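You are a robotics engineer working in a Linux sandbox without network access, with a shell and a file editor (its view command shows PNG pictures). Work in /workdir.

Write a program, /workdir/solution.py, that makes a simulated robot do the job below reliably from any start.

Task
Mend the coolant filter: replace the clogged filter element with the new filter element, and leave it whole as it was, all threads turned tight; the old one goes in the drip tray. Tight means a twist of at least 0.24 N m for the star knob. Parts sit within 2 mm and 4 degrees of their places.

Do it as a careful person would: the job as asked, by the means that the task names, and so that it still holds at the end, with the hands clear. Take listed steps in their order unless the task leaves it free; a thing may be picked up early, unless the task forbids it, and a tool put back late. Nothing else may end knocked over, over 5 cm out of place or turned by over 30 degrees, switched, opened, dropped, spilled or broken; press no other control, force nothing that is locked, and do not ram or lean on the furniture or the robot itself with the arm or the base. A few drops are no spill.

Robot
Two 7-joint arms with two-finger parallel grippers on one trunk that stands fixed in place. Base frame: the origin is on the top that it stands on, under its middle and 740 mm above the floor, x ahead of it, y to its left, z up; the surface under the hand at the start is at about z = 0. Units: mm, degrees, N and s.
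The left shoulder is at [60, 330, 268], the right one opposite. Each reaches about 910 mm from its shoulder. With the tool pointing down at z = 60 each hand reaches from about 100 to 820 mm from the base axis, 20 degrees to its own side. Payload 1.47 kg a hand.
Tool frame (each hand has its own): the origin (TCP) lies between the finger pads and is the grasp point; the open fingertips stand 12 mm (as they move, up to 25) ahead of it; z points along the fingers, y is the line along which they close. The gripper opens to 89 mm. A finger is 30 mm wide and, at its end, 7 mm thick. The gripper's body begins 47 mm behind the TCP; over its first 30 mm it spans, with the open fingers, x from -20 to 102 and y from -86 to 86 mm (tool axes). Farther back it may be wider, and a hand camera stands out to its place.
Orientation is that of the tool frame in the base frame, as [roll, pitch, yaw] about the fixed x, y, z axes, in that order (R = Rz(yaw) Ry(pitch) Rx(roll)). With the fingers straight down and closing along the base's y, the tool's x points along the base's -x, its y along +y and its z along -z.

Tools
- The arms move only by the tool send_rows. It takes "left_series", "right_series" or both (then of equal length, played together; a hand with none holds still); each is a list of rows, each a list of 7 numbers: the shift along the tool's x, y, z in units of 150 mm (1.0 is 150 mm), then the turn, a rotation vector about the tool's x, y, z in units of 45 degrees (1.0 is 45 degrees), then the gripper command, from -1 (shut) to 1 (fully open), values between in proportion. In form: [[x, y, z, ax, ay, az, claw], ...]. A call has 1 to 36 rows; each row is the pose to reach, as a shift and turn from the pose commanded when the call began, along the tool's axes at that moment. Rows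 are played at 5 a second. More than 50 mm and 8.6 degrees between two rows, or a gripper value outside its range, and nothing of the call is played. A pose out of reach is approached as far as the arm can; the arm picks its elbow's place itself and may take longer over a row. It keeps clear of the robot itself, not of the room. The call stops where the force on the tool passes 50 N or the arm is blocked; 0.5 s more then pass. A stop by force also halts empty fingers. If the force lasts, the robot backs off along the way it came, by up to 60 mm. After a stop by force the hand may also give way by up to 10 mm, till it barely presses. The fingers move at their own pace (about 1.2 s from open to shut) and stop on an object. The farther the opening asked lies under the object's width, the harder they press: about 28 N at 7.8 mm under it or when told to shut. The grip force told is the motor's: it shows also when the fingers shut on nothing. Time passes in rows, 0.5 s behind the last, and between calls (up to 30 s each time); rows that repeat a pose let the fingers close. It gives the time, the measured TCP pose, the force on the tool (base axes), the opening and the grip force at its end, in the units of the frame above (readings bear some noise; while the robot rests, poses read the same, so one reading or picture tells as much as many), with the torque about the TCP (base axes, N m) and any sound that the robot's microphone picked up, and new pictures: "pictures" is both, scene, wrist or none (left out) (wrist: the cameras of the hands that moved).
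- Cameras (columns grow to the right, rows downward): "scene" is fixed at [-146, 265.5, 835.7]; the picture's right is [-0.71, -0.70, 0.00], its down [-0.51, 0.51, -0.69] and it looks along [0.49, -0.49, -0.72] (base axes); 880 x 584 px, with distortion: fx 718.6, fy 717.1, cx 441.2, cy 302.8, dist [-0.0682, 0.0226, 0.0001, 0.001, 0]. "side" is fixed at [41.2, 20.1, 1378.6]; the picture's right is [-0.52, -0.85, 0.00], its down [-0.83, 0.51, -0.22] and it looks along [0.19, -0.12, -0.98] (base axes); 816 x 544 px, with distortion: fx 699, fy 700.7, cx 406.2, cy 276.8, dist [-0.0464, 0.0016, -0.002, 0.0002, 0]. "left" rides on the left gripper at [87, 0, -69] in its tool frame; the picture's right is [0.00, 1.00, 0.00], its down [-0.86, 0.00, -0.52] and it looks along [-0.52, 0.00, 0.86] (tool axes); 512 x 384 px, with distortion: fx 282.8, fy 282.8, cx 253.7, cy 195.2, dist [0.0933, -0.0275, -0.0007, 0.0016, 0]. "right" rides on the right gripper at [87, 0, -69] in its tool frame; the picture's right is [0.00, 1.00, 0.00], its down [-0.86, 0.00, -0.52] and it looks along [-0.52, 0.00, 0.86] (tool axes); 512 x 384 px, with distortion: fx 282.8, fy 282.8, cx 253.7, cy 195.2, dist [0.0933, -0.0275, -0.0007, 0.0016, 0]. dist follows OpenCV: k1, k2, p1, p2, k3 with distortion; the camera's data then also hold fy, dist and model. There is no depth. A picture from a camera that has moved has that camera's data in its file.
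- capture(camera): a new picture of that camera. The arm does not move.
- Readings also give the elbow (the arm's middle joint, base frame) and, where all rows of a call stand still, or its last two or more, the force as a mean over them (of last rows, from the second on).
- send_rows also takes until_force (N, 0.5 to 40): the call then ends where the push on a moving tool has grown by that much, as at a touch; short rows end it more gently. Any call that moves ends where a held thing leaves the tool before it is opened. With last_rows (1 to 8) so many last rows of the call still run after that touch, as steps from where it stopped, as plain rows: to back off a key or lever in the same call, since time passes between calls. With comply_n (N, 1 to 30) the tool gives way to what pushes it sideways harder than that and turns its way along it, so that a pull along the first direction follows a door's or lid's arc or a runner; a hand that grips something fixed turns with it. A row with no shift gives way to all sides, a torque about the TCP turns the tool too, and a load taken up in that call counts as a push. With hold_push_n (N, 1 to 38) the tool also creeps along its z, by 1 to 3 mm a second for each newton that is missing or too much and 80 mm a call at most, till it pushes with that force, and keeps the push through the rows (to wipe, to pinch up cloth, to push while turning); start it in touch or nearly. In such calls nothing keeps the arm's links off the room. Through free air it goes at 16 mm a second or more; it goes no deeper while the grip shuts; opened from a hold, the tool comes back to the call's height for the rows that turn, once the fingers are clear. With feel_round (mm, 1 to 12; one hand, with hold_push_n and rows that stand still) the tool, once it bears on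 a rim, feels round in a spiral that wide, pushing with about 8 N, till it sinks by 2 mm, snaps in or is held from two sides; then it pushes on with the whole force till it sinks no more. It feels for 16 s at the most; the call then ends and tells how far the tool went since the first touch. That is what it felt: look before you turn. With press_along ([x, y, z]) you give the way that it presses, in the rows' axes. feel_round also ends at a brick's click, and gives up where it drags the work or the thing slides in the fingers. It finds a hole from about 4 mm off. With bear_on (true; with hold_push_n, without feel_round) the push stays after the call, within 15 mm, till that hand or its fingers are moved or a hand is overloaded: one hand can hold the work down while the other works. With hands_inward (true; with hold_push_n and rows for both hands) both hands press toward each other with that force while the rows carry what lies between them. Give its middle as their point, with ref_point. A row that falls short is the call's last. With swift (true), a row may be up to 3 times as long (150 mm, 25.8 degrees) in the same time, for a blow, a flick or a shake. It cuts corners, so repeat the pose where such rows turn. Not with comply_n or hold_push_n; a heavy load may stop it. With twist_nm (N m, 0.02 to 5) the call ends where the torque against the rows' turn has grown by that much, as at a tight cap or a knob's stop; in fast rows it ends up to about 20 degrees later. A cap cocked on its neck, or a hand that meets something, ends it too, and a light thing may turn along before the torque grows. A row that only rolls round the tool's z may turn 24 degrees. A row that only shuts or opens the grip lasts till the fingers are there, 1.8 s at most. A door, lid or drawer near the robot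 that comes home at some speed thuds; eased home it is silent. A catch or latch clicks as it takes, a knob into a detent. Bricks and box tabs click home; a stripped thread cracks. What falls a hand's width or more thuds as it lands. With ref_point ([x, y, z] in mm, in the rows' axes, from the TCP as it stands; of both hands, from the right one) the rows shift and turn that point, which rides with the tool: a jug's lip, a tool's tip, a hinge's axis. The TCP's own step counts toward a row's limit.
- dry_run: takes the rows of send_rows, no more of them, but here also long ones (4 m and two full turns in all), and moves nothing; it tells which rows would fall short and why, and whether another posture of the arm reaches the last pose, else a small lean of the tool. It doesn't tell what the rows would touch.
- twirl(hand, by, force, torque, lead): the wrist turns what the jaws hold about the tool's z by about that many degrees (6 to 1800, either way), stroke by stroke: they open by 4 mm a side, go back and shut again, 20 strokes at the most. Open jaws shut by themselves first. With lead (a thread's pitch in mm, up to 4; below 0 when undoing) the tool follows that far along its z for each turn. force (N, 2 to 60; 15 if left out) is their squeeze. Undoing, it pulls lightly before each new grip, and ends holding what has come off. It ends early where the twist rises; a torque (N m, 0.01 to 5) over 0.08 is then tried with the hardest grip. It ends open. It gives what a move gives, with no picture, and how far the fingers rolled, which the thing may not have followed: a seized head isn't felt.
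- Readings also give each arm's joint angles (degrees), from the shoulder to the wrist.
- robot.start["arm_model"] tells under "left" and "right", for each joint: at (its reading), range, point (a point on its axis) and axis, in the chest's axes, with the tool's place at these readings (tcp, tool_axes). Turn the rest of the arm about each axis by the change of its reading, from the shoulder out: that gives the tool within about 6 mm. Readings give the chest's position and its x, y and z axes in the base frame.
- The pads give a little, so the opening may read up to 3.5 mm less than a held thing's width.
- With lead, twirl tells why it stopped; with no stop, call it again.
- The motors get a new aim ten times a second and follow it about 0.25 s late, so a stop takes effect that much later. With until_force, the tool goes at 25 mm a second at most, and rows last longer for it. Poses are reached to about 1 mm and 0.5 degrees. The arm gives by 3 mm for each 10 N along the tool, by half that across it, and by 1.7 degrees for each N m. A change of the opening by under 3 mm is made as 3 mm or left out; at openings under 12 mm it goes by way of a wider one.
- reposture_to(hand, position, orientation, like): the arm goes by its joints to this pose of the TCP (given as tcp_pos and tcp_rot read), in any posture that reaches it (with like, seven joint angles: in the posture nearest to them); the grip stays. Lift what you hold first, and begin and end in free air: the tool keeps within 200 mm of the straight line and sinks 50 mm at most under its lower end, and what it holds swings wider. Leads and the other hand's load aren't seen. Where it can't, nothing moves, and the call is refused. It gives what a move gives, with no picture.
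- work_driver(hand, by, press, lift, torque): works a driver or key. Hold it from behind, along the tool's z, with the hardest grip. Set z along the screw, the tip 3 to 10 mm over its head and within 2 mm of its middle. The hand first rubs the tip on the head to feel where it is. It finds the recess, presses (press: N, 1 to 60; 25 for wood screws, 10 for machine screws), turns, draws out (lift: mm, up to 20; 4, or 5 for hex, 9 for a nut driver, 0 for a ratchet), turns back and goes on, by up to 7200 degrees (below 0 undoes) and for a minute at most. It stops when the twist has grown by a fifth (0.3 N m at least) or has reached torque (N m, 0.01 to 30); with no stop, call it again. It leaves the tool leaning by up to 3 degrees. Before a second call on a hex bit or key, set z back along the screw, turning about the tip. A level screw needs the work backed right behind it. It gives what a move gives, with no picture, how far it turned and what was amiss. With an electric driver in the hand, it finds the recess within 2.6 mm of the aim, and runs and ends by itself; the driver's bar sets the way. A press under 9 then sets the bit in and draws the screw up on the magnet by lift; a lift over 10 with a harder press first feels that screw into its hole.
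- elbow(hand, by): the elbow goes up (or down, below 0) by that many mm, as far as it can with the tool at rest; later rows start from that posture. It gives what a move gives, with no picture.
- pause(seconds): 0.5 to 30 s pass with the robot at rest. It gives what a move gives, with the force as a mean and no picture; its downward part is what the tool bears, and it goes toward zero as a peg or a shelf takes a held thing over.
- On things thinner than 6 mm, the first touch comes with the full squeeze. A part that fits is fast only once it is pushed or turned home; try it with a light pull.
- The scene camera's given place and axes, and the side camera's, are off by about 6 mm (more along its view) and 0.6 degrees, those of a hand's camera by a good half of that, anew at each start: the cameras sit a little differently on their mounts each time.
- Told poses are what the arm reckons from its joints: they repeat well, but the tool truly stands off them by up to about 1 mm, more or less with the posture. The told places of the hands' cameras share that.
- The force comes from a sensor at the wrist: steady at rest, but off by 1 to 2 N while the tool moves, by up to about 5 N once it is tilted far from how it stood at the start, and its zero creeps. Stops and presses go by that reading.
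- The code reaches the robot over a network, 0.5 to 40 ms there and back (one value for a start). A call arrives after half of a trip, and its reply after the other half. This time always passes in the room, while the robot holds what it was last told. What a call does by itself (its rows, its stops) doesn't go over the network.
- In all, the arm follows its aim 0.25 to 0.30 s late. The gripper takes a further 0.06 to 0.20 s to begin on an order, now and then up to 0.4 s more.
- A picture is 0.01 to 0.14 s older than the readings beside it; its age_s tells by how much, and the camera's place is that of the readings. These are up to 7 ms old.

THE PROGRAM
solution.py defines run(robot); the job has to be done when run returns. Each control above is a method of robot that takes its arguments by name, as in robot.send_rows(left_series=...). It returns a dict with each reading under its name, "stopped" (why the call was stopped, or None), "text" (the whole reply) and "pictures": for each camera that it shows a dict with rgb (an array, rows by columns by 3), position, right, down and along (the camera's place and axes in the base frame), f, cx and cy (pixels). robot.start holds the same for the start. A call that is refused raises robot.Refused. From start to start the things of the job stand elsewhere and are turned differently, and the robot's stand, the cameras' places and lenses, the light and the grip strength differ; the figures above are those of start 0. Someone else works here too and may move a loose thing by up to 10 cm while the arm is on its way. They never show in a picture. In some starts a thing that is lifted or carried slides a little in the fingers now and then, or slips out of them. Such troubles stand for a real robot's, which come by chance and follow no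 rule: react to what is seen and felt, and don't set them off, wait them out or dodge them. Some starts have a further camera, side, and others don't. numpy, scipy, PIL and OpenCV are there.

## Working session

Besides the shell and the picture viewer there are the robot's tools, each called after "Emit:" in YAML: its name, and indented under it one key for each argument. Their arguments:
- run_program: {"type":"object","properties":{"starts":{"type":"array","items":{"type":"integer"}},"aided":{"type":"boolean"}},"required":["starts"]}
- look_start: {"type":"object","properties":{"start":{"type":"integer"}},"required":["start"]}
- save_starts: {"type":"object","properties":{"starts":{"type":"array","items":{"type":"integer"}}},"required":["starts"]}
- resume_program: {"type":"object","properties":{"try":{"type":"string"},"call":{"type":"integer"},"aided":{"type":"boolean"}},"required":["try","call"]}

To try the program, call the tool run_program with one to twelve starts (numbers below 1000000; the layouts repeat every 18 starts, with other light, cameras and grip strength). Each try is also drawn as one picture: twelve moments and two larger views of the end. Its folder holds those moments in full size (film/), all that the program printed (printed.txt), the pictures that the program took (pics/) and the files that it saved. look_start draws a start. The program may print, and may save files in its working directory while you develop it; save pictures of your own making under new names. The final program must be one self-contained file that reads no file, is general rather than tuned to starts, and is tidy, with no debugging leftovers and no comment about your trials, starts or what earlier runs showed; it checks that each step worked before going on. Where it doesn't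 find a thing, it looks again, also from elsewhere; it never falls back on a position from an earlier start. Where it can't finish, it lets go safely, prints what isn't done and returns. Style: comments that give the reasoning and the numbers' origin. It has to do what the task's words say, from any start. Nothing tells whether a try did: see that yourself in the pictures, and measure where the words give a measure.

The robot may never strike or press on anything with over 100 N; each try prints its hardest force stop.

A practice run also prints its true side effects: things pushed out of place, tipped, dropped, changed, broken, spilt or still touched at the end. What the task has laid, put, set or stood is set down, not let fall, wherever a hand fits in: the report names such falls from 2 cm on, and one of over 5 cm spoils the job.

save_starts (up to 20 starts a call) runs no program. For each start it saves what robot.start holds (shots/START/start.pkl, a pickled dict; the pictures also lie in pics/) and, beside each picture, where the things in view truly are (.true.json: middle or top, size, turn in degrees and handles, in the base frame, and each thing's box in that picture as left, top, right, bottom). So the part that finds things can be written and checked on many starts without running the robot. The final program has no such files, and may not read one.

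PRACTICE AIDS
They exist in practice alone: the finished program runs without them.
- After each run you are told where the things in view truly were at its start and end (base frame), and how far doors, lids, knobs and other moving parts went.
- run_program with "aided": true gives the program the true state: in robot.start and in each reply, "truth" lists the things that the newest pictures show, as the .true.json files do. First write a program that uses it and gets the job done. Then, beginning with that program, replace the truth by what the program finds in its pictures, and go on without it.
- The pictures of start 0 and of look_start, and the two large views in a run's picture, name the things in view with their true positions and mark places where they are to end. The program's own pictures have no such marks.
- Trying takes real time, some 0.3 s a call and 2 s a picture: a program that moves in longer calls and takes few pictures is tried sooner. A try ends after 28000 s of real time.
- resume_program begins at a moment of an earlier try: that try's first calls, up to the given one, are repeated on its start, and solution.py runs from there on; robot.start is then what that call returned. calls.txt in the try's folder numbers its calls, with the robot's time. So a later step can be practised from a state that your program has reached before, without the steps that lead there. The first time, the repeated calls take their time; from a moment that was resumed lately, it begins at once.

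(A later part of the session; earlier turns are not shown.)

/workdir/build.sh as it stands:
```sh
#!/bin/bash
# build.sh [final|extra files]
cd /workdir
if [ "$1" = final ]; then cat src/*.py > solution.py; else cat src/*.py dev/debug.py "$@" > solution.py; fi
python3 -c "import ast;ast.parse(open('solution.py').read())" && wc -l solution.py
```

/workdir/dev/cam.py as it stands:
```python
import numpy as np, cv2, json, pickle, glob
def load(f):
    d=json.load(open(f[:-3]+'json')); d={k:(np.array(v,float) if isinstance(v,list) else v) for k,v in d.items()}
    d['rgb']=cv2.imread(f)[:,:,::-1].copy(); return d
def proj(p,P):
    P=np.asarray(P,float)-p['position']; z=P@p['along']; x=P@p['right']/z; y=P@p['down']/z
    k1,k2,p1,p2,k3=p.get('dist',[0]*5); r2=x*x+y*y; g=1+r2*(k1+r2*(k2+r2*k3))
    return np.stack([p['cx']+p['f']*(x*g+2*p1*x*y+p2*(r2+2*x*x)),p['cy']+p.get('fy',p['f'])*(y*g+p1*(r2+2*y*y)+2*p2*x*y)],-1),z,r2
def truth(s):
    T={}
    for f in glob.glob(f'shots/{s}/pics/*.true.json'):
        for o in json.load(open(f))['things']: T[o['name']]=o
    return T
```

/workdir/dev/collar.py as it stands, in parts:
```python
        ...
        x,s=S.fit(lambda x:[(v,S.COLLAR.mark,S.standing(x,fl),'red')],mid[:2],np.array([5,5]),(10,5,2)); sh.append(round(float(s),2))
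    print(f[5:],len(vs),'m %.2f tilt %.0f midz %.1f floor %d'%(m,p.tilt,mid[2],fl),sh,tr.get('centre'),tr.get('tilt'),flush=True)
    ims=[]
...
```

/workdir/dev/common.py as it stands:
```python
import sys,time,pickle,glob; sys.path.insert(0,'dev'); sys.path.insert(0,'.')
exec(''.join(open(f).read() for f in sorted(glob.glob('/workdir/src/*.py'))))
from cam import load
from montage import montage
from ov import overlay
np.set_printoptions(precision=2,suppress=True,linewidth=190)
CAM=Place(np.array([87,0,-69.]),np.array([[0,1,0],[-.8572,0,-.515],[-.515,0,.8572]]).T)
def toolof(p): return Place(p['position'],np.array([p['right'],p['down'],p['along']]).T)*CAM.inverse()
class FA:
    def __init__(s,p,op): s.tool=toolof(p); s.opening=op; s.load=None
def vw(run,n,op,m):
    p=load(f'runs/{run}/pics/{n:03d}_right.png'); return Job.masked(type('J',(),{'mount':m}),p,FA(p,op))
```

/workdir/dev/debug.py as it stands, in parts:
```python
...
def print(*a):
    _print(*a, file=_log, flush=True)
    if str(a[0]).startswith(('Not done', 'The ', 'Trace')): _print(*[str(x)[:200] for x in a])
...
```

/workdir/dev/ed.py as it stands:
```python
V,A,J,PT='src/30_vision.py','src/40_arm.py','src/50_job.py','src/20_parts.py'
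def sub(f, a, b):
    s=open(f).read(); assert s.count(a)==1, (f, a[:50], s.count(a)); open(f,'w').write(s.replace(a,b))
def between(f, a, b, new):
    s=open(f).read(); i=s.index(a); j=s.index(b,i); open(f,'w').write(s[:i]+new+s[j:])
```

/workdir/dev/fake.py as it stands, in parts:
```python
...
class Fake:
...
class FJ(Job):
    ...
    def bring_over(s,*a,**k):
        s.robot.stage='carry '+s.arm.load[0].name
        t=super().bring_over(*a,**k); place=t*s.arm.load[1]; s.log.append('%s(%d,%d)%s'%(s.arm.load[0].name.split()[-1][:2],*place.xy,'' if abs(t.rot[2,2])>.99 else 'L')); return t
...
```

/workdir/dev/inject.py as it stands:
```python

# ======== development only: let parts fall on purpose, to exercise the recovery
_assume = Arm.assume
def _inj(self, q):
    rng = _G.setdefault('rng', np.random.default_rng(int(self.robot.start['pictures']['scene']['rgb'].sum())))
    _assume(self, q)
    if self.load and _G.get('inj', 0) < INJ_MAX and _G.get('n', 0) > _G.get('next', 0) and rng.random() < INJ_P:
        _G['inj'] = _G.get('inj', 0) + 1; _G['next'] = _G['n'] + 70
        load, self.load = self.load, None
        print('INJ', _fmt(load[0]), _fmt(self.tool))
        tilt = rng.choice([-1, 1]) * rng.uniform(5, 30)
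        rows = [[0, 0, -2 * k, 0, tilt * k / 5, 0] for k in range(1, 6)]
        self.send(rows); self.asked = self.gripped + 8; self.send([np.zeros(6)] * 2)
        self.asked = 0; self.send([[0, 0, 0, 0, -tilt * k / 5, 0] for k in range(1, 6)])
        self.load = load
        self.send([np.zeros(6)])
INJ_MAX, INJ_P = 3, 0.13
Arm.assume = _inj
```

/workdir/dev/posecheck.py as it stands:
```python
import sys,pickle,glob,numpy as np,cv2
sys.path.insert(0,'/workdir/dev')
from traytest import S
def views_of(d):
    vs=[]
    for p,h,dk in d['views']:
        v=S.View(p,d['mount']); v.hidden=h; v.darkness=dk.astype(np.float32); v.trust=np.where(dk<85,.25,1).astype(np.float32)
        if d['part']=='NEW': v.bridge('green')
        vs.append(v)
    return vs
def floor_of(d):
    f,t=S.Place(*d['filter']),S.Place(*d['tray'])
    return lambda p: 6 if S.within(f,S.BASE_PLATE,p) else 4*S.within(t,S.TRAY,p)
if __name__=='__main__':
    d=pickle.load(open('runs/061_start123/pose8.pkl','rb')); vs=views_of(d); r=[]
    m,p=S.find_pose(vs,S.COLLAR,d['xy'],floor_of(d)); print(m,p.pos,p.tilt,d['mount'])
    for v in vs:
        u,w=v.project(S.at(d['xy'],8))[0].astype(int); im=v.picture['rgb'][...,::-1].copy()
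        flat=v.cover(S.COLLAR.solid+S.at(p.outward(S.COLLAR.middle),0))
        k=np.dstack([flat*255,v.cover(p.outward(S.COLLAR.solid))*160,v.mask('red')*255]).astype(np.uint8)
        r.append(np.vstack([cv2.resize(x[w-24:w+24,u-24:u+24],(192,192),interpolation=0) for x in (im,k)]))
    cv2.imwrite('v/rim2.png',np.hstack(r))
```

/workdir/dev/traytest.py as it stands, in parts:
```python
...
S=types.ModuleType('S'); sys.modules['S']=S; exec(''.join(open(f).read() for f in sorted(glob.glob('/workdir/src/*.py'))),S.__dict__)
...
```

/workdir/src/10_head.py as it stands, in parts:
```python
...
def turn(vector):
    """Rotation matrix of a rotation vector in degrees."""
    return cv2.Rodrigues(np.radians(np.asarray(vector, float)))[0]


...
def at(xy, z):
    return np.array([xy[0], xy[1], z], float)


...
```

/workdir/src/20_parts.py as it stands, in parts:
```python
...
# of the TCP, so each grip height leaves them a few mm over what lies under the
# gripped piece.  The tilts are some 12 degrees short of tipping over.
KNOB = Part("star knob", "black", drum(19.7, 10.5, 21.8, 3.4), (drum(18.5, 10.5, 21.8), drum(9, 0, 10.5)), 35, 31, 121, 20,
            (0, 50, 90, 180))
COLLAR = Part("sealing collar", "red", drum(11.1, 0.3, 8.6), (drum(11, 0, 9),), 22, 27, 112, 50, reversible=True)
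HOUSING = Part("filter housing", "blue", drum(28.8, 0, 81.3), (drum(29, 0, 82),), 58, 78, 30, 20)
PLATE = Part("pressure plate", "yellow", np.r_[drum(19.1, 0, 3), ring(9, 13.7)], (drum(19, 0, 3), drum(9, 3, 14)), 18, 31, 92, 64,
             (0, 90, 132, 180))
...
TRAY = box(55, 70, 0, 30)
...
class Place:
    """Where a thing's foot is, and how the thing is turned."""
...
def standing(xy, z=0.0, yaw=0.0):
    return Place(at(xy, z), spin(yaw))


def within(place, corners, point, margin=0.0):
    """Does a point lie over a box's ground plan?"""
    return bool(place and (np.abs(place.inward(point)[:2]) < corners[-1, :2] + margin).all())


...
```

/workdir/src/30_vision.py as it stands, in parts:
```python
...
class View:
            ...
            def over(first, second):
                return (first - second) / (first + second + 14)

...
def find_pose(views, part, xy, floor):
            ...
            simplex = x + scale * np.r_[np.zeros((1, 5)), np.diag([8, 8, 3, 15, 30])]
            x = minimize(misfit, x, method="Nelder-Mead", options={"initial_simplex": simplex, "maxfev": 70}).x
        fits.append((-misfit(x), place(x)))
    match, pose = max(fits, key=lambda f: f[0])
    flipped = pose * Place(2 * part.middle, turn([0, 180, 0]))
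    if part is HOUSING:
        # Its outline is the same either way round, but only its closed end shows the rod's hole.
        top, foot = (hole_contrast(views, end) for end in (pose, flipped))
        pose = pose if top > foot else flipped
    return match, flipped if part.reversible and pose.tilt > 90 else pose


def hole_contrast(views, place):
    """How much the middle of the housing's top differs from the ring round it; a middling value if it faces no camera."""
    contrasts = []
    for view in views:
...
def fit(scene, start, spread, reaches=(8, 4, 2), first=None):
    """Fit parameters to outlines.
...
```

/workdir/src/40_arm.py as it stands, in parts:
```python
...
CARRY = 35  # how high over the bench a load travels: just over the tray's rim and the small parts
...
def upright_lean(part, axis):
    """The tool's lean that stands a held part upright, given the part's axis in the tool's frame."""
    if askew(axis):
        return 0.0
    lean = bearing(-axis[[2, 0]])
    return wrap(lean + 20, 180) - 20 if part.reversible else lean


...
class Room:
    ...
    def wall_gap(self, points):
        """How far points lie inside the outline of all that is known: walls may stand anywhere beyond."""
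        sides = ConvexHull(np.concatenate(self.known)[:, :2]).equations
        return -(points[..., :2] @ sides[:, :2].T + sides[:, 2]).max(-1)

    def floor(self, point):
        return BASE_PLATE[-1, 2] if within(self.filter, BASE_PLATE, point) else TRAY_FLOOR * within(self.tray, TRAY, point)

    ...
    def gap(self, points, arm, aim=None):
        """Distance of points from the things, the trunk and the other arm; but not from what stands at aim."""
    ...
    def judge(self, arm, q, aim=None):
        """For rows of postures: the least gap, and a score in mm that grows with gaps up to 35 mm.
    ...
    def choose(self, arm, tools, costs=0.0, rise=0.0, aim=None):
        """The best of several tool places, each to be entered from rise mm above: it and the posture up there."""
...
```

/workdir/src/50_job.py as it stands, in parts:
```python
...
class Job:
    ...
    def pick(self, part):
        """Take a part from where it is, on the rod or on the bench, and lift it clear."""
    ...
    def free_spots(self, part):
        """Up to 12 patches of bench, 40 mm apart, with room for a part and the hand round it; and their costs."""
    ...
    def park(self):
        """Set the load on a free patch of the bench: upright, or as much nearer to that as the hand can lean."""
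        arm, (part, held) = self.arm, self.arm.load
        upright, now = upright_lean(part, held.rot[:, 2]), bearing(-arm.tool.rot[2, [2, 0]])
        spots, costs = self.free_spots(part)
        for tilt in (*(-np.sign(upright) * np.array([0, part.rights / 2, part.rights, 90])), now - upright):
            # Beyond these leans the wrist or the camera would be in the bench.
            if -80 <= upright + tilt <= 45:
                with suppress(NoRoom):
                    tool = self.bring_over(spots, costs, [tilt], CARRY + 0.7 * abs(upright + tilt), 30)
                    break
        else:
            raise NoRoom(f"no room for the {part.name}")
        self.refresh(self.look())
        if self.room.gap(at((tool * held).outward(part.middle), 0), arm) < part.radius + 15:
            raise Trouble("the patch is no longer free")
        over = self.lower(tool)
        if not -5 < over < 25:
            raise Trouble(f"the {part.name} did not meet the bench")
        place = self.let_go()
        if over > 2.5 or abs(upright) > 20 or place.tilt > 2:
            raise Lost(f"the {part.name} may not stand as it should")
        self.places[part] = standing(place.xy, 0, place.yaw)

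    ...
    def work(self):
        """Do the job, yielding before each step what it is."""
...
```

```bash
cd /workdir && cat dev/fake.py; ls shots | tr '\n' ' '; sed -n 1,40p dev/t_plan.py
```

```text
# kinematics-only stand-in for testing the planner on all layouts
exec(open('dev/common.py').read())
from cam import truth
import os
class Refused(Exception): pass
class Fake:
    Refused=Refused
    def __init__(s,n):
        s.start=pickle.load(open(f'shots/{n}/start.pkl','rb')); s.T=truth(n); s.job=None; s.wall=(999,''); s.stage=''; s.j7=0; s.short=0; s.strokes=[]; s.feet=[]
        T=s.T; s.F=np.array(T['filter housing']['centre'][:2]); s.bench=standing(s.F,0,T['filter housing']['yaw']+90)
    gap=(999,''); moves=0
    def track(s,arm,qs,fly=False):
        c,r=arm.body(np.atleast_2d(qs)); p=s.bench.inward(c)
        if fly: s.gap=min(s.gap,(round(s.job.room.judge(arm,qs)[0].min()),s.stage,qs[0].round().tolist(),qs[-1].round().tolist()))
        g=np.stack([490-p[...,0]-r,665+p[...,1]-r]); i=np.unravel_index(g.argmin(),g.shape); s.wall=min(s.wall,(round(g.min()),s.stage,'BR'[i[0]],int(i[2]),np.atleast_2d(qs)[i[1]].round().astype(int).tolist()))
    def out(s,arm,q):
        pos,rot,_,_=arm.forward(q[None]); h=arm.hand
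        return {h+'_elbow':[0,0,0],h+'_joint angles':q,h+'_tcp_pos':pos[0],h+'_tcp_rot':Rotation.from_matrix(rot[0]).as_euler('xyz',True),'stopped':None}
    def reposture_to(s,hand,position,orientation,like):
        s.moves+=1; arm=s.job.arm if hand=='right' else s.job.idle; s.track(arm,np.linspace(arm.joints,like,10),True)
        if arm.load:
            p,R,_,_=arm.forward(np.linspace(arm.joints,like,6)); s.feet+=[(Place(a,b)*arm.load[1]).outward(arm.load[0].solid)[:,2].min() for a,b in zip(p,R)]
        return s.out(arm,np.array(like))
    def send_rows(s,right_series,**k):
        arm=s.job.arm; t0=arm.tool; q=arm.joints[None]
        r=right_series[-1]
        if np.abs(r[:3]).max()<0.01 and np.abs(r[3:5]).max()<0.01: q=q+np.eye(7)[6]*r[5]*45; right_series=[]
        for r in right_series[3::8]+right_series[-1:]:
            t=t0*Place(np.array(r[:3])*150,turn(np.array(r[3:6])*45)); q,ok=arm.solve([t],q)
            if not ok[0]: s.short+=1; print('short',s.stage,q.round())
            s.track(arm,q)
        o=s.out(arm,q[0]); op=(r[6]+1)*44.5
        o['right_opening']=op if op>1 else (s.job.target.width if s.job.target not in s.job.places or s.job.places[s.job.target].tilt<40 else 2*s.job.target.radius) if not arm.load else arm.opening; o['right_torque']=[0,0,.5]; o['right_wrist_force']=[0,0,0]
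        return o
    def twirl(s,**k):
        s.n=getattr(s,'n',0)+1
        return {'stopped':'it has come off' if s.n%6==0 else None,'right_opening':35,'fingers rolled':360}
class FJ(Job):
    def look(s): return None
    def measure(s,view,part,guess,spread): return guess
    def spot(s,view,part): return True
    rolled=0
    def on_thread(s): return s.rolled<2016 or s.arm.load
    def strokes(s,way,**k):
        for n,(s.rolled,_) in enumerate(super().strokes(way)):
            if s.rolled>=2016: s.robot.strokes.append((n,round(s.arm.joints[6]))); s.arm.send([[0,0,0,0,0,-35*way]])
            if os.environ.get("V"): print(n,s.rolled,s.arm.joints.round(),s.roll_room(way),s.roll_room(-way))
            yield s.rolled,s.rolled>=2016
    def tighten(s): return True
    def note_tray(s,views): return True
    def seen_on_rod(s,views,part): s.places[part]=standing(s.room.filter.xy,part.seat); return True
    def lower(s,tool,clear=0): s.arm.move(tool); return 0
    def reach_for(s,part): s.target=part; s.robot.stage='pick '+part.name; return super().reach_for(part)
    def bring_over(s,*a,**k):
        s.robot.stage='carry '+s.arm.load[0].name
        t=super().bring_over(*a,**k); place=t*s.arm.load[1]; s.log.append('%s(%d,%d)%s'%(s.arm.load[0].name.split()[-1][:2],*place.xy,'' if abs(t.rot[2,2])>.99 else 'L')); return t
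    def survey(s):
        T=s.robot.T; s.log=[]; r=s.room
        r.leaflet=standing(T['leaflet']['centre'][:2],0,T['leaflet']['yaw']+90); r.known.append(r.leaflet.outward(LEAFLET))
        s.note_filter(s.robot.bench); s.places[NEW]=standing(np.array(T['new filter element']['centre'][:2])+s.nudge); r.tray=standing(T['tray']['top'][:2],0,T['tray']['yaw']+90); r.known.append(r.tray.outward(TRAY))
        s.robot.stage='idle'; s.clear_idle_arm()
    def calibrate(s):
        s.robot.stage='cal'; xy=s.room.filter.xy
        s.log.append('views %d+%d'%(len(list(s.circle(xy,330,(-100,0,100)))),len(list(s.circle(xy,215,(130,45,-45,-130))))))
        s.room.square_off()
if __name__=='__main__':
  for n in map(int,sys.argv[1:]):
    t=time.time(); rb=Fake(n); j=FJ(rb); rb.job=j; j.nudge=np.zeros(2)
    try: list(j.work()); r='ok'
    except Trouble as e: r='FAIL %s at %s'%(e,rb.stage)
    print(n,r,'wall',rb.wall[:4],'gap',rb.gap[:2] if rb.gap[0]<12 else '','short',rb.short,'moves',rb.moves,'strokes',rb.strokes,'feet n%d hi%d mean %.0f min %.0f max %.0f'%(len(rb.feet)/6,(np.array(rb.feet)>70).sum()/6,np.mean(rb.feet),min(rb.feet),max(rb.feet)),' '.join(j.log[:6]+[x for x in j.log[6:] if 'L' in x]),round(time.time()-t))
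0 1 10 1008 1009 1010 1011 1012 1013 1014 1015 1016 1017 1018 1019 1020 1021 1022 1023 1024 1025 11 12 13 14 15 16 17 2 3 4 5 6 7 8 9 import sys,time,pickle; sys.path.insert(0,'dev')
import glob
exec(''.join(open(f).read() for f in sorted(glob.glob('src/[1-4]*.py'))))
from cam import truth
np.set_printoptions(precision=0,suppress=True,linewidth=190)
class R: pass
for s in map(int,sys.argv[1:]):
    d=pickle.load(open(f'shots/{s}/start.pkl','rb')); T=truth(s); t=time.time()
    rb=R(); rb.start=d; rd=dict(d)
    a,l=Arm(rb,'right',rd),Arm(rb,'left',rd); room=Room([a,l])
    F=np.array(T['filter housing']['centre'][:2]); by=T['filter housing']['yaw']+90
    N=np.array(T['new filter element']['centre'][:2]); Tr=np.array(T['tray']['top'][:2])
    room.leaflet=standing(T['leaflet']['centre'][:2],0,T['leaflet']['yaw']+90)
    room.vouch(room.leaflet.outward(box(97,210,0,1))); room.vouch(standing(Tr,0,T['tray']['yaw']+90).outward(TRAY))
    room.posts={'f':(F,30,143),'n':(N,21,56),'t':(Tr,85,30)}
    bench=standing(F,0,by)
    def wall(arm,q,op=60):
        c,r=arm.body(np.atleast_2d(q),op,None); p=bench.inward(c)
        return round(float(np.minimum(490-p[...,0]-r,665+p[...,1]-r).min()))
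    # left
    tools=[Place(at(l.base+r*unit(az),z),downward(az+y)) for az in range(-90,136,15) for r in (260,340,420) for z in (400,540) for y in (0,120)]
    q,ok=l.solve(tools,[l.seed(t_,0) for t_ in tools])
    c,r=l.body(q,89,None)
    work=np.array([at(a.base+(F-a.base)*k,z) for k in (1,0.8) for z in (200,300,400,500,600)])
    far=(np.linalg.norm(c[:,:,None]-work,axis=-1).min(2)-r)
    g,sc=room.judge(l,q,89,None)
    score=np.where(ok&(g>0),sc+np.minimum(far.min(1),120)*15+np.minimum(far.min(1),200),-1e9); i=score.argmax()
    if len(sys.argv)==2:
        for j in range(len(q)): print(round(bearing(tools[j].xy-l.base)),round(np.linalg.norm(tools[j].xy-l.base)),tools[j].pos[2],ok[j],q[j],round(g[j]),round(sc[j]),round(far[j].min()),far[j].argmin())
    rt=room.routes(l,q[i])
    print(s,'left az',round(bearing(tools[i].xy-l.base)),round(np.linalg.norm(tools[i].xy-l.base)),tools[i].pos[2],'far',round(far[i].min()),'wall',wall(l,rt[0],89),end=' | ')
    rd['left_joint angles']=q[i]
    for name,xy,z,rise,op,ig in (('f',F,96,150,62,'f'),('n',N,60,140,62,'n'),('f',F,96,150,62,'f'),('t',Tr,64,140,62,'t'),('f',F,108,150,80,'f')):
        try:
            tools=[Place(at(xy,z),downward(y,ln)) for ln in (0,) for y in range(0,360,20)]
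            try: tool,qh=room.choose(a,tools,rise,op,None,ig)
            except Trouble:
                az=bearing(xy-a.base)
                tools=[Place(at(xy,z),downward(y,ln)) for ln in (10,-10,20,-20) for y in range(0,360,20)]
                tool,qh=room.choose(a,tools,rise,op,None,ig,bonus=-np.repeat([10,10,20,20],18)); print('LEAN',end=' ')
```

```bash
cd /workdir && cat > dev/t_flip.py <<'EOF'
import sys
src=open('dev/fake.py').read().split("if __name__=='__main__':")[0]
exec(src)
class FJ2(FJ):
    def unscrew(s,view): s.places[KNOB]=standing(s.room.filter.xy,128)
for n in map(int,sys.argv[1:]):
    t=time.time(); rb=Fake(n); j=FJ2(rb); rb.job=j; j.nudge=np.zeros(2)
    for step in j.work():
        if step=='fitting the pressure plate': break
    p=j.places[PLATE]; j.places[PLATE]=Place(at(p.xy,14),turn([0,180,0]))
    try:
        j.pick(PLATE); part,held=j.arm.load; up=upright_lean(part,held.rot[:,2])
        res=[]
        for tilt in (64,70):
          for many in (0,1):
            spots,costs=j.free_spots(part)
            if many:
                room=j.room; xy=np.reshape(np.mgrid[100:700:50,-600:600:50],(2,-1)).T; pts=np.c_[xy,np.zeros(len(xy))]
                reach=np.linalg.norm(xy-j.arm.base,axis=1)
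                free=np.minimum(room.gap(pts,j.arm),room.wall_gap(pts)+10)-part.radius
                ok=(free>25)&(reach>200)&(reach<700)&np.array([not within(room.tray,TRAY,q) for q in pts]); spots=pts[ok]; costs=np.zeros(len(spots))
            got=[]
            def fly(tools,costs,rise,aim): 
                tool,q=j.room.choose(j.arm,tools,costs,rise,aim); got.append((tool.pos.round(),round(tool.yaw),q.round(),np.round(j.room.judge(j.arm,q[None],aim),0).ravel())); return tool
            j.fly=fly
            try: j.bring_over(spots,costs,[tilt],CARRY+0.7*abs(up+tilt),30); res.append((tilt,len(spots),got[0][0][:2].tolist(),got[0][3].tolist()))
            except NoRoom: res.append((tilt,len(spots),None))
        print(n,round(up),res,round(time.time()-t),flush=True)
    except Trouble as e: print(n,'trouble',e,flush=True)
EOF
(timeout 550 python3 dev/t_flip.py 0 1 2 3 4 5 6 7 8 > /tmp/f1 2>&1 &); timeout 550 python3 dev/t_flip.py 9 10 11 12 13 14 15 16 17 > /tmp/f2 2>&1; sleep 15; cat /tmp/f1 /tmp/f2
```

```text
0 -140 [(64, 12, None), (64, 39, None), (70, 12, [280.0, 35.0], [35.0, 62.0]), (70, 39, [300.0, 25.0], [35.0, 62.0])] 9
1 -140 [(64, 12, None), (64, 49, None), (70, 12, [272.0, -172.0], [35.0, 62.0]), (70, 49, [300.0, -275.0], [35.0, 62.0])] 12
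2 -140 [(64, 12, None), (64, 73, None), (70, 12, [202.0, -102.0], [35.0, 62.0]), (70, 73, [388.0, 122.0], [35.0, 62.0])] 14
3 -140 [(64, 12, None), (64, 65, None), (70, 12, [340.0, 45.0], [33.0, 60.0]), (70, 65, [350.0, -25.0], [35.0, 62.0])] 13
4 -140 [(64, 12, None), (64, 52, None), (70, 12, [362.0, 18.0], [35.0, 62.0]), (70, 52, [338.0, 122.0], [35.0, 62.0])] 11
5 -140 [(64, 12, None), (64, 47, None), (70, 12, [202.0, -78.0], [35.0, 62.0]), (70, 47, [122.0, -88.0], [35.0, 62.0])] 13
6 -140 [(64, 12, None), (64, 40, None), (70, 12, [290.0, 15.0], [35.0, 62.0]), (70, 40, [122.0, 112.0], [35.0, 62.0])] 9
7 -140 [(64, 12, None), (64, 54, None), (70, 12, [232.0, -52.0], [35.0, 62.0]), (70, 54, [312.0, -378.0], [35.0, 62.0])] 12
8 -140 [(64, 12, None), (64, 71, None), (70, 12, [338.0, -422.0], [35.0, 46.0]), (70, 71, [238.0, -472.0], [35.0, 62.0])] 11
9 -140 [(64, 12, None), (64, 53, None), (70, 12, [202.0, 122.0], [35.0, 62.0]), (70, 53, [222.0, -162.0], [35.0, 62.0])] 11
10 -140 [(64, 12, None), (64, 117, None), (70, 12, [280.0, -45.0], [35.0, 62.0]), (70, 117, [122.0, -88.0], [35.0, 62.0])] 13
11 -140 [(64, 12, None), (64, 65, None), (70, 12, [270.0, 35.0], [35.0, 62.0]), (70, 65, [122.0, 112.0], [35.0, 62.0])] 9
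12 -140 [(64, 12, None), (64, 68, None), (70, 12, [262.0, -132.0], [35.0, 62.0]), (70, 68, [300.0, -275.0], [35.0, 62.0])] 13
13 -140 [(64, 12, None), (64, 49, None), (70, 12, [222.0, 52.0], [35.0, 62.0]), (70, 49, [338.0, 22.0], [35.0, 62.0])] 11
14 -140 [(64, 4, None), (64, 26, None), (70, 4, [358.0, -88.0], [35.0, 62.0]), (70, 26, [328.0, -38.0], [33.0, 60.0])] 15
15 -140 [(64, 12, None), (64, 67, None), (70, 12, [262.0, -172.0], [35.0, 62.0]), (70, 67, [412.0, -528.0], [35.0, 62.0])] 13
16 -140 [(64, 12, None), (64, 42, None), (70, 12, [242.0, -122.0], [35.0, 62.0]), (70, 42, [272.0, -162.0], [35.0, 62.0])] 12
17 -140 [(64, 12, None), (64, 72, None), (70, 12, [522.0, -348.0], [33.0, 60.0]), (70, 72, [472.0, -438.0], [35.0, 62.0])] 11
```

```bash
cd /workdir && grep -H -E "bring_over .*\((-?6[0-9]|-?7[0-9]|-?32)\.[0-9]+\)" runs/*/log.txt runs/*/printed.txt 2>/dev/null | cut -c1-200 | head -20; grep -l -E "locate PLATE = None.* 1[3-5]\.[0-9] y" runs/*/log.txt runs/*/printed.txt 2>/dev/null
```

```text
runs/061_start124/log.txt: bring_over .. .. (64.00) 68.46 30 = P(290.0 -107.2 28.3 y90 t47.8)  q[  26  -18   -2  168   84   42 -138]
runs/025_start116/log.txt
runs/030_start127/log.txt
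runs/061_start124/log.txt
runs/061_start130/log.txt
runs/061_start131/log.txt
```

```bash
cd /workdir && for r in 025_start116 030_start127 061_start124; do echo == $r; grep -E "locate PLATE =|reach_for PLATE|bring_over|let_go" runs/$r/log.txt | grep -A4 -E "locate PLATE" | cut -c1-200 | head -30; done
```

```text
== 025_start116
locate PLATE = None P(345.4 -83.6 0.0 y0 t0.0) mid [345.4 -83.6   7. ] az 0 TRUE pressure [344, -83, 7]/-16/0
 bring_over ([ 519.6 -266.2    4. ]) (0) (0 10 -10 20) 90 = P(519.3 -265.8 64.0 y0 t0.1)  q[ 11   4  -3 125   0  51   8]
 let_go = P(519.7 -266.2 4.2 y-20 t0.4) 
 bring_over ([ 348.1 -233.7   36. ]) (0) (0) 117 = P(347.9 -234.2 95.9 y20 t0.1)  q[ 18 -33   0 149   0  63  -2]
 let_go = P(348.0 -232.2 36.2 y120 t2.5) 
--
locate PLATE = None P(453.7 -72.6 13.1 y159 t0.1) mid [453.7 -72.6   6.1] az 159 TRUE pressure [452, -72, 7]/-175/180
 reach_for PLATE = None P(453.7 -72.6 13.1 y159 t0.1) q[  23   16    9  138 -142   17  -28] lean 40
 ! bring_over NoRoom the hand has no room
 bring_over .. .. (90.00) 79.89 30 = P(308.4 -0.5 28.0 y60 t49.8)  q[ 41   9   3 170 -16 -49   0]
 let_go = P(316.9 13.9 19.5 y-30 t90.0) 
locate PLATE = None P(339.0 45.5 13.0 y47 t0.0) mid [339.   45.5   6. ] az -133 TRUE pressure [338, 46, 7]/49/180
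 reach_for PLATE = None P(339.0 45.5 13.0 y47 t0.0) q[ 68  34   1 108 -37  67 -34] lean 40
locate PLATE = None P(378.7 9.0 0.0 y0 t0.0) mid [378.7   9.    7. ] az 0 TRUE pressure [377, 9, 7]/38/0
 reach_for PLATE = None P(379.5 9.4 0.0 y-0 t0.0) q[  44   19    2  129   -1   32 -152] lean -0
 bring_over ([ 348.1 -233.7   92. ]) (0) (0) 61 = P(348.1 -233.7 123.3 y20 t0.6)  q[ 18 -30   0 152   0  59  -2]
 let_go = P(345.2 -233.9 91.4 y180 t0.5) 
 ! bring_over Lost the filter housing slipped out
== 030_start127
locate PLATE = None P(326.1 26.3 13.8 y-97 t0.2) mid [326.1  26.3   6.8] az 83 TRUE pressure [326, 26, 7]/-36/180
 ! bring_over Lost the clogged element slipped out
 bring_over .. .. (0.00) 35.03 30 = P(350.2 -100.0 59.8 y30 t0.0)  q[ 36  -6   2 148   0  38   8]
 bring_over .. .. (0.00) 35.03 30 = P(330.2 100.1 59.8 y60 t0.0)  q[ 59  17  -1 119   0  44  -2]
 let_go = P(330.4 100.6 0.9 y100 t0.3) 
--
locate PLATE = None P(265.9 -79.6 15.3 y-126 t48.7) mid [269.  -75.4  10.7] az 54 TRUE pressure [269, -78, 11]/-21/135
 reach_for PLATE = None P(265.9 -79.6 15.3 y-126 t48.7) q[ 52  18   0 130  -1  62  -2] lean 30
locate PLATE = None P(289.4 -35.9 0.0 y0 t0.0) mid [289.4 -35.9   7. ] az 0 TRUE pressure [291, -37, 7]/-4/0
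== 061_start124
locate PLATE = None P(279.5 -8.9 16.1 y160 t48.1) mid [284.4 -10.7  11.4] az -20 TRUE 
 bring_over ([ 396.9 -372.5    4. ]) (0) (0 10 -10 20) 43 = P(396.9 -372.5 64.3 y0 t0.0)  q[ 17 -15 -25 153  -9  41   0]
 let_go = P(397.0 -372.1 3.8 y-80 t0.1) 
 bring_over ([180.1  39.9  36. ]) (0) (0) 117 = P(180.1 40.0 96.5 y80 t0.2)  q[ 72 -14   0 134   0  60  -8]
 let_go = P(180.2 39.7 36.0 y-0 t0.1) 
--
locate PLATE = None P(289.2 -96.2 0.0 y-0 t0.0) mid [289.2 -96.2   7. ] az 0 TRUE 
 reach_for PLATE =  P(287.0 -99.5 0.0 y0 t0.0) q[ 42  -2   4 159   2  23   3] lean 0
 ! bring_over Lost the pressure plate slipped out
locate PLATE = None P(-61.9 43.1 13.0 y-146 t0.3) mid [-61.9  43.2   6. ] az 34 TRUE 
 reach_for PLATE =  P(-61.9 43.1 13.0 y-146 t0.3) q[ 65  61  65 102 -51 101  17] lean 40
 ! bring_over NoRoom the hand has no room
 ! bring_over NoRoom the right arm would meet the robot
 ! bring_over NoRoom the right arm finds no free way
```

```bash
cd /workdir && cp -r src old/src_v5b && python3 - <<'EOF'
exec(open('dev/ed.py').read())
sub(V,'''        pose = pose if top > foot else flipped
''','''        pose = pose if top > foot else flipped
    if part is COLLAR:
        # Flat or on its rim it has much the same silhouettes, but only flat does its outline fit edge for edge.
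        z = floor(at(middle, 0))
        xy, share = fit(lambda x: [(view, part.mark, standing(x, z), part.colour) for view, _, _ in sights], middle, 10, (10, 5, 2))
        pose = standing(xy, z) if share > 0.8 else pose
''')
sub(PT,'''gripped piece.  The tilts are some 12 degrees short of tipping over.''','''gripped piece.  The tilts are 6 to 12 degrees short of tipping over.''')
sub(PT,'''18, 31, 92, 64,''','''18, 31, 92, 70,''')
sub(J,'''            if -80 <= upright + tilt <= 45:''','''            if -75 <= upright + tilt <= 45:''')
EOF
sed -n '/^def find_pose/,/^def hole_contrast/p' src/30_vision.py | tail -22; python3 dev/collar.py | cut -c1-70
```

```text
    fits = []
    for tilt in (*part.rests, 25, 70, 115, 155):
        x = min((np.r_[middle, 0, tilt, way] for way in range(0, 360, 30)), key=misfit)
        for scale in (1, 0.4):
            simplex = x + scale * np.r_[np.zeros((1, 5)), np.diag([8, 8, 3, 15, 30])]
            x = minimize(misfit, x, method="Nelder-Mead", options={"initial_simplex": simplex, "maxfev": 70}).x
        fits.append((-misfit(x), place(x)))
    match, pose = max(fits, key=lambda f: f[0])
    flipped = pose * Place(2 * part.middle, turn([0, 180, 0]))
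    if part is HOUSING:
        # Its outline is the same either way round, but only its closed end shows the rod's hole.
        top, foot = (hole_contrast(views, end) for end in (pose, flipped))
        pose = pose if top > foot else flipped
    if part is COLLAR:
        # Flat or on its rim it has much the same silhouettes, but only flat does its outline fit edge for edge.
        z = floor(at(middle, 0))
        xy, share = fit(lambda x: [(view, part.mark, standing(x, z), part.colour) for view, _, _ in sights], middle, 10, (10, 5, 2))
        pose = standing(xy, z) if share > 0.8 else pose
    return match, flipped if part.reversible and pose.tilt > 90 else pose


def hole_contrast(views, place):
025_start103/pose1.pkl 4 m 0.78 tilt 90 midz 11.0 floor 0 [0.41, 0.5, 
025_start103/pose3.pkl 4 m 0.78 tilt 0 midz 4.5 floor 0 [1.0, 1.0, 1.0
025_start103/pose4.pkl 4 m 0.79 tilt 0 midz 4.5 floor 0 [1.0, 1.0, 1.0
025_start107/pose1.pkl 4 m 0.83 tilt 0 midz 4.5 floor 0 [1.0, 1.0, 1.0
025_start112/pose2.pkl 4 m 0.82 tilt 0 midz 4.5 floor 0 [1.0, 1.0, 1.0
025_start119/pose1.pkl 4 m 0.78 tilt 0 midz 4.5 floor 0 [1.0, 1.0, 1.0
030_start1017/pose8.pkl 4 m 0.79 tilt 0 midz 4.5 floor 0 [1.0, 1.0, 1.
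030_start123/pose1.pkl 4 m 0.77 tilt 90 midz 7.6 floor 0 [1.0, 1.0, 1.
030_start123/pose4.pkl 4 m 0.78 tilt 0 midz 3.9 floor 0 [1.0, 1.0, 1.0
030_start124/pose3.pkl 4 m 0.79 tilt 0 midz 4.5 floor 0 [1.0, 1.0, 1.0
030_start125/pose6.pkl 4 m 0.82 tilt 0 midz 4.5 floor 0 [1.0, 1.0, 1.0
030_start127/pose1.pkl 4 m 0.80 tilt 0 midz 4.5 floor 0 [0.96, 1.0, 1.
030_start128/pose5.pkl 4 m 0.80 tilt 0 midz 4.5 floor 0 [1.0, 1.0, 1.0
030_start129/pose1.pkl 4 m 0.81 tilt 0 midz 4.5 floor 0 [0.99, 1.0, 1.
030_start6/pose1.pkl 4 m 0.75 tilt 0 midz 4.5 floor 0 [1.0, 1.0, 1.0, 
060_start2244/pose1.pkl 4 m 0.77 tilt 0 midz 4.8 floor 0 [0.99, 1.0, 1
061_start123/pose1.pkl 4 m 0.77 tilt 90 midz 8.4 floor 0 [1.0, 1.0, 1.
061_start123/pose10.pkl 4 m 0.78 tilt 90 midz 8.2 floor 0 [1.0, 1.0, 1
061_start123/pose11.pkl 4 m 0.77 tilt 90 midz 8.1 floor 0 [1.0, 1.0, 1
061_start123/pose12.pkl 4 m 0.76 tilt 90 midz 11.9 floor 0 [0.54, 0.43
061_start123/pose13.pkl 4 m 0.78 tilt 90 midz 8.4 floor 0 [1.0, 1.0, 1
061_start123/pose4.pkl 4 m 0.76 tilt 90 midz 8.1 floor 0 [1.0, 1.0, 1.
061_start123/pose5.pkl 4 m 0.75 tilt 90 midz 11.9 floor 0 [0.54, 0.43,
061_start123/pose6.pkl 4 m 0.77 tilt 90 midz 8.1 floor 0 [1.0, 1.0, 1.
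061_start123/pose7.pkl 4 m 0.74 tilt 90 midz 11.6 floor 0 [0.51, 0.53,
061_start123/pose8.pkl 4 m 0.76 tilt 90 midz 8.6 floor 0 [1.0, 1.0, 1.
061_start123/pose9.pkl 4 m 0.76 tilt 89 midz 12.0 floor 0 [0.51, 0.45,
061_start131/pose2.pkl 4 m 0.79 tilt 0 midz 3.7 floor 0 [0.99, 1.0, 1.
```

```bash
cd /workdir && python3 - <<'EOF'
exec(open('dev/ed.py').read())
between(V,'''        z = floor(at(middle, 0))
        xy, share''','''    return match, flipped if part.rev''','''        level = floor(at(middle, 0))
        foot, share = fit(lambda x: [(view, part.mark, standing(x, x[2]), part.colour) for view, _, _ in sights],
                          at(middle, level), np.array([10, 10, 4]), (10, 5, 2))
        pose = standing(foot, level) if share > 0.75 else pose
''')
s=open('dev/collar.py').read()
s=s.replace("    print(f[5:],","    x,js=S.fit(lambda x:[(v,S.COLLAR.mark,S.standing(x,x[2]),'red') for v in vs],S.at(mid,fl),np.array([10,10,4]),(10,5,2))\n    print(f[5:],'joint %.2f z %.1f'%(js,x[2]),mid[:2].round(1),")
open('dev/collar.py','w').write(s)
EOF
python3 dev/collar.py | cut -c1-150
```

```text
025_start103/pose1.pkl joint 0.38 z 7.1 [298.8  62.1] 4 m 0.78 tilt 90 midz 11.0 floor 0 [0.41, 0.5, 0.47, 0.5] [300.0, 62.0, 11.0] 90
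025_start103/pose3.pkl joint 1.00 z 0.7 [215.   28.5] 4 m 0.78 tilt 0 midz 4.5 floor 0 [1.0, 1.0, 1.0, 1.0] [216.0, 28.0, 5.0] 180
025_start103/pose4.pkl joint 1.00 z 0.6 [213.5  14.3] 4 m 0.79 tilt 0 midz 4.5 floor 0 [1.0, 1.0, 1.0, 1.0] [215.0, 14.0, 5.0] 180
025_start107/pose1.pkl joint 1.00 z 0.4 [ 449.  -290.1] 4 m 0.83 tilt 0 midz 4.5 floor 0 [1.0, 1.0, 1.0, 1.0] [450.0, -289.0, 5.0] 180
025_start112/pose2.pkl joint 1.00 z 0.5 [292.1  95.9] 4 m 0.82 tilt 0 midz 4.5 floor 0 [1.0, 1.0, 1.0, 1.0] [294.0, 96.0, 5.0] 0
025_start119/pose1.pkl joint 1.00 z 0.6 [147.1  25. ] 4 m 0.78 tilt 0 midz 4.5 floor 0 [1.0, 1.0, 1.0, 1.0] [149.0, 26.0, 5.0] 0
030_start1017/pose8.pkl joint 1.00 z 0.5 [ 218.8 -286.6] 4 m 0.79 tilt 0 midz 4.5 floor 0 [1.0, 1.0, 1.0, 1.0] [217.0, -287.0, 5.0] 180
030_start123/pose1.pkl joint 1.00 z 1.3 [ 329.6 -162.1] 4 m 0.77 tilt 0 midz 4.5 floor 0 [1.0, 1.0, 1.0, 1.0] [330.0, -163.0, 5.0] 0
030_start123/pose4.pkl joint 0.97 z 1.3 [ 242.1 -133.8] 4 m 0.78 tilt 0 midz 4.5 floor 0 [1.0, 1.0, 1.0, 1.0] [242.0, -135.0, 5.0] 0
030_start124/pose3.pkl joint 1.00 z 1.1 [351.   87.1] 4 m 0.79 tilt 0 midz 4.5 floor 0 [1.0, 1.0, 1.0, 1.0] [352.0, 86.0, 5.0] 180
030_start125/pose6.pkl joint 1.00 z 0.9 [ 691.4 -283.8] 4 m 0.82 tilt 0 midz 4.5 floor 0 [1.0, 1.0, 0.99, 1.0] [689.0, -284.0, 5.0] 0
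030_start127/pose1.pkl joint 0.99 z 0.8 [327.5   5.6] 4 m 0.80 tilt 0 midz 4.5 floor 0 [0.96, 1.0, 1.0, 1.0] [328.0, 4.0, 5.0] 0
030_start128/pose5.pkl joint 1.00 z 0.7 [204.8   9.3] 4 m 0.80 tilt 0 midz 4.5 floor 0 [1.0, 1.0, 1.0, 1.0] [205.0, 8.0, 5.0] 0
030_start129/pose1.pkl joint 0.99 z 0.7 [169.7  -7.5] 4 m 0.81 tilt 0 midz 4.5 floor 0 [0.99, 1.0, 1.0, 1.0] [171.0, -7.0, 5.0] 180
030_start6/pose1.pkl joint 1.00 z 0.4 [175.3  49. ] 4 m 0.75 tilt 0 midz 4.5 floor 0 [1.0, 1.0, 1.0, 1.0] [175.0, 48.0, 5.0] 0
060_start2244/pose1.pkl joint 0.66 z 1.6 [ 175.4 -175.6] 4 m 0.77 tilt 0 midz 4.8 floor 0 [0.99, 1.0, 1.0, 1.0] None None
061_start123/pose1.pkl joint 0.97 z 2.1 [ 307.5 -229.4] 4 m 0.77 tilt 0 midz 4.5 floor 0 [1.0, 1.0, 1.0, 1.0] None None
061_start123/pose10.pkl joint 0.95 z 2.2 [ 242.5 -151.1] 4 m 0.78 tilt 0 midz 4.5 floor 0 [1.0, 1.0, 1.0, 1.0] None None
061_start123/pose11.pkl joint 0.94 z 2.1 [ 259.3 -167.2] 4 m 0.77 tilt 0 midz 4.5 floor 0 [1.0, 1.0, 1.0, 1.0] None None
061_start123/pose12.pkl joint 0.43 z 8.3 [ 244.5 -150.9] 4 m 0.76 tilt 90 midz 11.9 floor 0 [0.54, 0.43, 0.49, 0.55] None None
061_start123/pose13.pkl joint 0.97 z 2.2 [ 249.8 -148.5] 4 m 0.78 tilt 0 midz 4.5 floor 0 [1.0, 1.0, 1.0, 1.0] None None
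061_start123/pose4.pkl joint 0.91 z 2.1 [ 248.8 -190. ] 4 m 0.76 tilt 0 midz 4.5 floor 0 [1.0, 1.0, 1.0, 1.0] None None
061_start123/pose5.pkl joint 0.39 z 7.6 [ 246.8 -150.9] 4 m 0.75 tilt 90 midz 11.9 floor 0 [0.54, 0.43, 0.57, 0.54] None None
061_start123/pose6.pkl joint 0.97 z 2.1 [ 246.4 -145.5] 4 m 0.77 tilt 0 midz 4.5 floor 0 [1.0, 1.0, 1.0, 1.0] None None
061_start123/pose7.pkl joint 0.46 z 8.4 [ 243.5 -155.8] 4 m 0.74 tilt 90 midz 11.6 floor 0 [0.51, 0.53, 0.51, 0.67] None None
061_start123/pose8.pkl joint 0.95 z 2.1 [ 254.1 -147.1] 4 m 0.76 tilt 0 midz 4.5 floor 0 [1.0, 1.0, 1.0, 1.0] None None
061_start123/pose9.pkl joint 0.42 z 8.4 [ 255.9 -144.5] 4 m 0.76 tilt 89 midz 12.0 floor 0 [0.51, 0.45, 0.5, 0.46] None None
061_start131/pose2.pkl joint 0.84 z 0.8 [331.3  52.7] 4 m 0.79 tilt 0 midz 4.5 floor 0 [0.99, 1.0, 1.0, 1.0] None None
```

```bash
cd /workdir && python3 - <<'EOF'
exec(open('dev/ed.py').read())
sub(V,"pose = standing(foot, level) if share > 0.75 else pose","pose = standing(foot, level) if share > 0.6 else pose")
sub(V,"# Flat or on its rim it has much the same silhouettes, but only flat does its outline fit edge for edge.","# Flat or on its rim it has much the same silhouettes; but on its rim, under half of a flat one's outline finds an edge.")
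EOF
./build.sh dev/inject.py
```

```text
1736 solution.py
```

Emit:
run_program:
  starts: [123,130,116,125,128,133]

```text
start 123: the program ran to its end; ended at 1168 s after 693 calls; force stops 0; side effects: none; picture: runs/062_start123/film.png
truly, at the start (base frame, mm): new filter element middle [200.0, -134.0, 28.0], turned -22.0 degrees; filter housing middle [180.0, -10.0, 71.0], turned -90.0 degrees; sealing collar middle [180.0, -10.0, 116.0], turned -90.0 degrees; star knob middle [180.0, -10.0, 132.0], turned -90.0 degrees; tray top [472.0, -241.0, 4.0], turned -136.0 degrees; leaflet middle [491.0, 124.0, 133.0], turned -86.0 degrees; drip tray middle [472.0, -241.0, 15.0], turned -136.0 degrees
truly, at the end (base frame, mm): new filter element middle [180.0, -10.0, 64.0], turned -22.0 degrees; filter housing middle [180.0, -10.0, 71.0], turned -90.0 degrees; sealing collar middle [180.0, -10.0, 117.0], turned 2.0 degrees; star knob middle [180.0, -10.0, 132.0], turned -102.0 degrees; clogged filter element middle [477.0, -246.0, 32.0], turned -149.0 degrees; tray top [472.0, -241.0, 4.0], turned -136.0 degrees; leaflet middle [491.0, 124.0, 133.0], turned -86.0 degrees

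start 130: the program ran to its end; ended at 1208 s after 683 calls; force stops 0; side effects: none; picture: runs/062_start130/film.png
truly, at the start (base frame, mm): new filter element middle [337.0, 109.0, 28.0], turned -145.0 degrees; filter housing middle [180.0, 190.0, 71.0], turned -90.0 degrees; star knob middle [180.0, 190.0, 132.0], turned -90.0 degrees; tray top [444.0, -237.0, 4.0], turned -93.0 degrees; leaflet middle [516.0, 246.0, 133.0], turned -85.0 degrees; drip tray middle [444.0, -237.0, 15.0], turned -93.0 degrees
truly, at the end (base frame, mm): new filter element middle [180.0, 190.0, 64.0], turned -104.0 degrees; filter housing middle [180.0, 190.0, 71.0], turned -90.0 degrees; star knob middle [180.0, 190.0, 132.0], turned 52.0 degrees; clogged filter element middle [446.0, -238.0, 32.0], turned -170.0 degrees; tray top [444.0, -237.0, 4.0], turned -93.0 degrees; leaflet middle [516.0, 246.0, 133.0], turned -85.0 degrees

start 116: the program ran to its end; ended at 1144 s after 656 calls; force stops 0; side effects: none; picture: runs/062_start116/film.png
truly, at the start (base frame, mm): new filter element middle [290.0, -309.0, 28.0], turned -116.0 degrees; filter housing middle [347.0, -233.0, 71.0], turned -45.0 degrees; sealing collar middle [347.0, -233.0, 116.0], turned -45.0 degrees; star knob middle [347.0, -233.0, 132.0], turned -45.0 degrees; tray top [524.0, -274.0, 4.0], turned -67.0 degrees; leaflet middle [576.0, 0.0, 133.0], turned -48.0 degrees; drip tray middle [524.0, -274.0, 15.0], turned -67.0 degrees
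truly, at the end (base frame, mm): new filter element middle [347.0, -233.0, 64.0], turned 4.0 degrees; filter housing middle [347.0, -233.0, 71.0], turned -25.0 degrees; sealing collar middle [347.0, -233.0, 117.0], turned -54.0 degrees; star knob middle [347.0, -233.0, 132.0], turned 35.0 degrees; tray top [524.0, -275.0, 4.0], turned -67.0 degrees; drip tray middle [524.0, -275.0, 15.0], turned -67.0 degrees; leaflet middle [576.0, 0.0, 133.0], turned -48.0 degrees

start 125: the program ran to its end; ended at 1047 s after 602 calls; force stops 0; side effects: none; picture: runs/062_start125/film.png
truly, at the start (base frame, mm): new filter element middle [230.0, -129.0, 28.0], turned 137.0 degrees; filter housing middle [276.0, -233.0, 71.0], turned -45.0 degrees; sealing collar middle [276.0, -233.0, 116.0], turned -45.0 degrees; star knob middle [276.0, -233.0, 132.0], turned -45.0 degrees; tray top [735.0, -401.0, 4.0], turned -47.0 degrees; leaflet middle [412.0, -35.0, 133.0], turned -41.0 degrees
truly, at the end (base frame, mm): new filter element middle [276.0, -233.0, 64.0], turned 77.0 degrees; filter housing middle [276.0, -233.0, 71.0], turned -42.0 degrees; sealing collar middle [276.0, -233.0, 117.0], turned -52.0 degrees; star knob middle [276.0, -233.0, 132.0], turned 36.0 degrees; tray top [735.0, -401.0, 4.0], turned -47.0 degrees; leaflet middle [412.0, -35.0, 133.0], turned -41.0 degrees

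start 128: the program ran to its end; ended at 1163 s after 682 calls; force stops 0; side effects: none; picture: runs/062_start128/film.png
truly, at the start (base frame, mm): new filter element middle [366.0, 119.0, 28.0], turned -142.0 degrees; filter housing middle [230.0, 140.0, 71.0], turned -90.0 degrees; sealing collar middle [230.0, 140.0, 116.0], turned -90.0 degrees; star knob middle [230.0, 140.0, 132.0], turned -90.0 degrees; tray top [446.0, -247.0, 4.0], turned -102.0 degrees; leaflet middle [549.0, 215.0, 133.0], turned -91.0 degrees; drip tray middle [446.0, -247.0, 15.0], turned -102.0 degrees
truly, at the end (base frame, mm): new filter element middle [230.0, 140.0, 64.0], turned 152.0 degrees; filter housing middle [230.0, 140.0, 71.0], turned -102.0 degrees; star knob middle [230.0, 140.0, 132.0], turned 154.0 degrees; clogged filter element middle [449.0, -250.0, 32.0], turned -170.0 degrees; tray top [446.0, -247.0, 4.0], turned -102.0 degrees; leaflet middle [549.0, 215.0, 133.0], turned -91.0 degrees

start 133: the program ran to its end; ended at 1298 s after 757 calls; force stops 0; side effects: none; picture: runs/062_start133/film.png
truly, at the start (base frame, mm): new filter element middle [222.0, -70.0, 28.0], turned 30.0 degrees; filter housing middle [230.0, 140.0, 71.0], turned -90.0 degrees; sealing collar middle [230.0, 140.0, 116.0], turned -90.0 degrees; star knob middle [230.0, 140.0, 132.0], turned -90.0 degrees; tray top [469.0, -108.0, 4.0], turned -104.0 degrees; leaflet middle [445.0, 278.0, 133.0], turned -106.0 degrees; drip tray middle [469.0, -108.0, 15.0], turned -104.0 degrees
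truly, at the end (base frame, mm): new filter element middle [230.0, 140.0, 64.0], turned 90.0 degrees; filter housing middle [230.0, 140.0, 71.0], turned -40.0 degrees; sealing collar middle [230.0, 140.0, 117.0], turned -97.0 degrees; star knob middle [230.0, 140.0, 132.0], turned 29.0 degrees; clogged filter element middle [476.0, -114.0, 32.0], turned 69.0 degrees; tray top [469.0, -108.0, 4.0], turned -104.0 degrees; leaflet middle [445.0, 278.0, 133.0], turned -106.0 degrees; drip tray middle [469.0, -108.0, 15.0], turned -104.0 degrees
```

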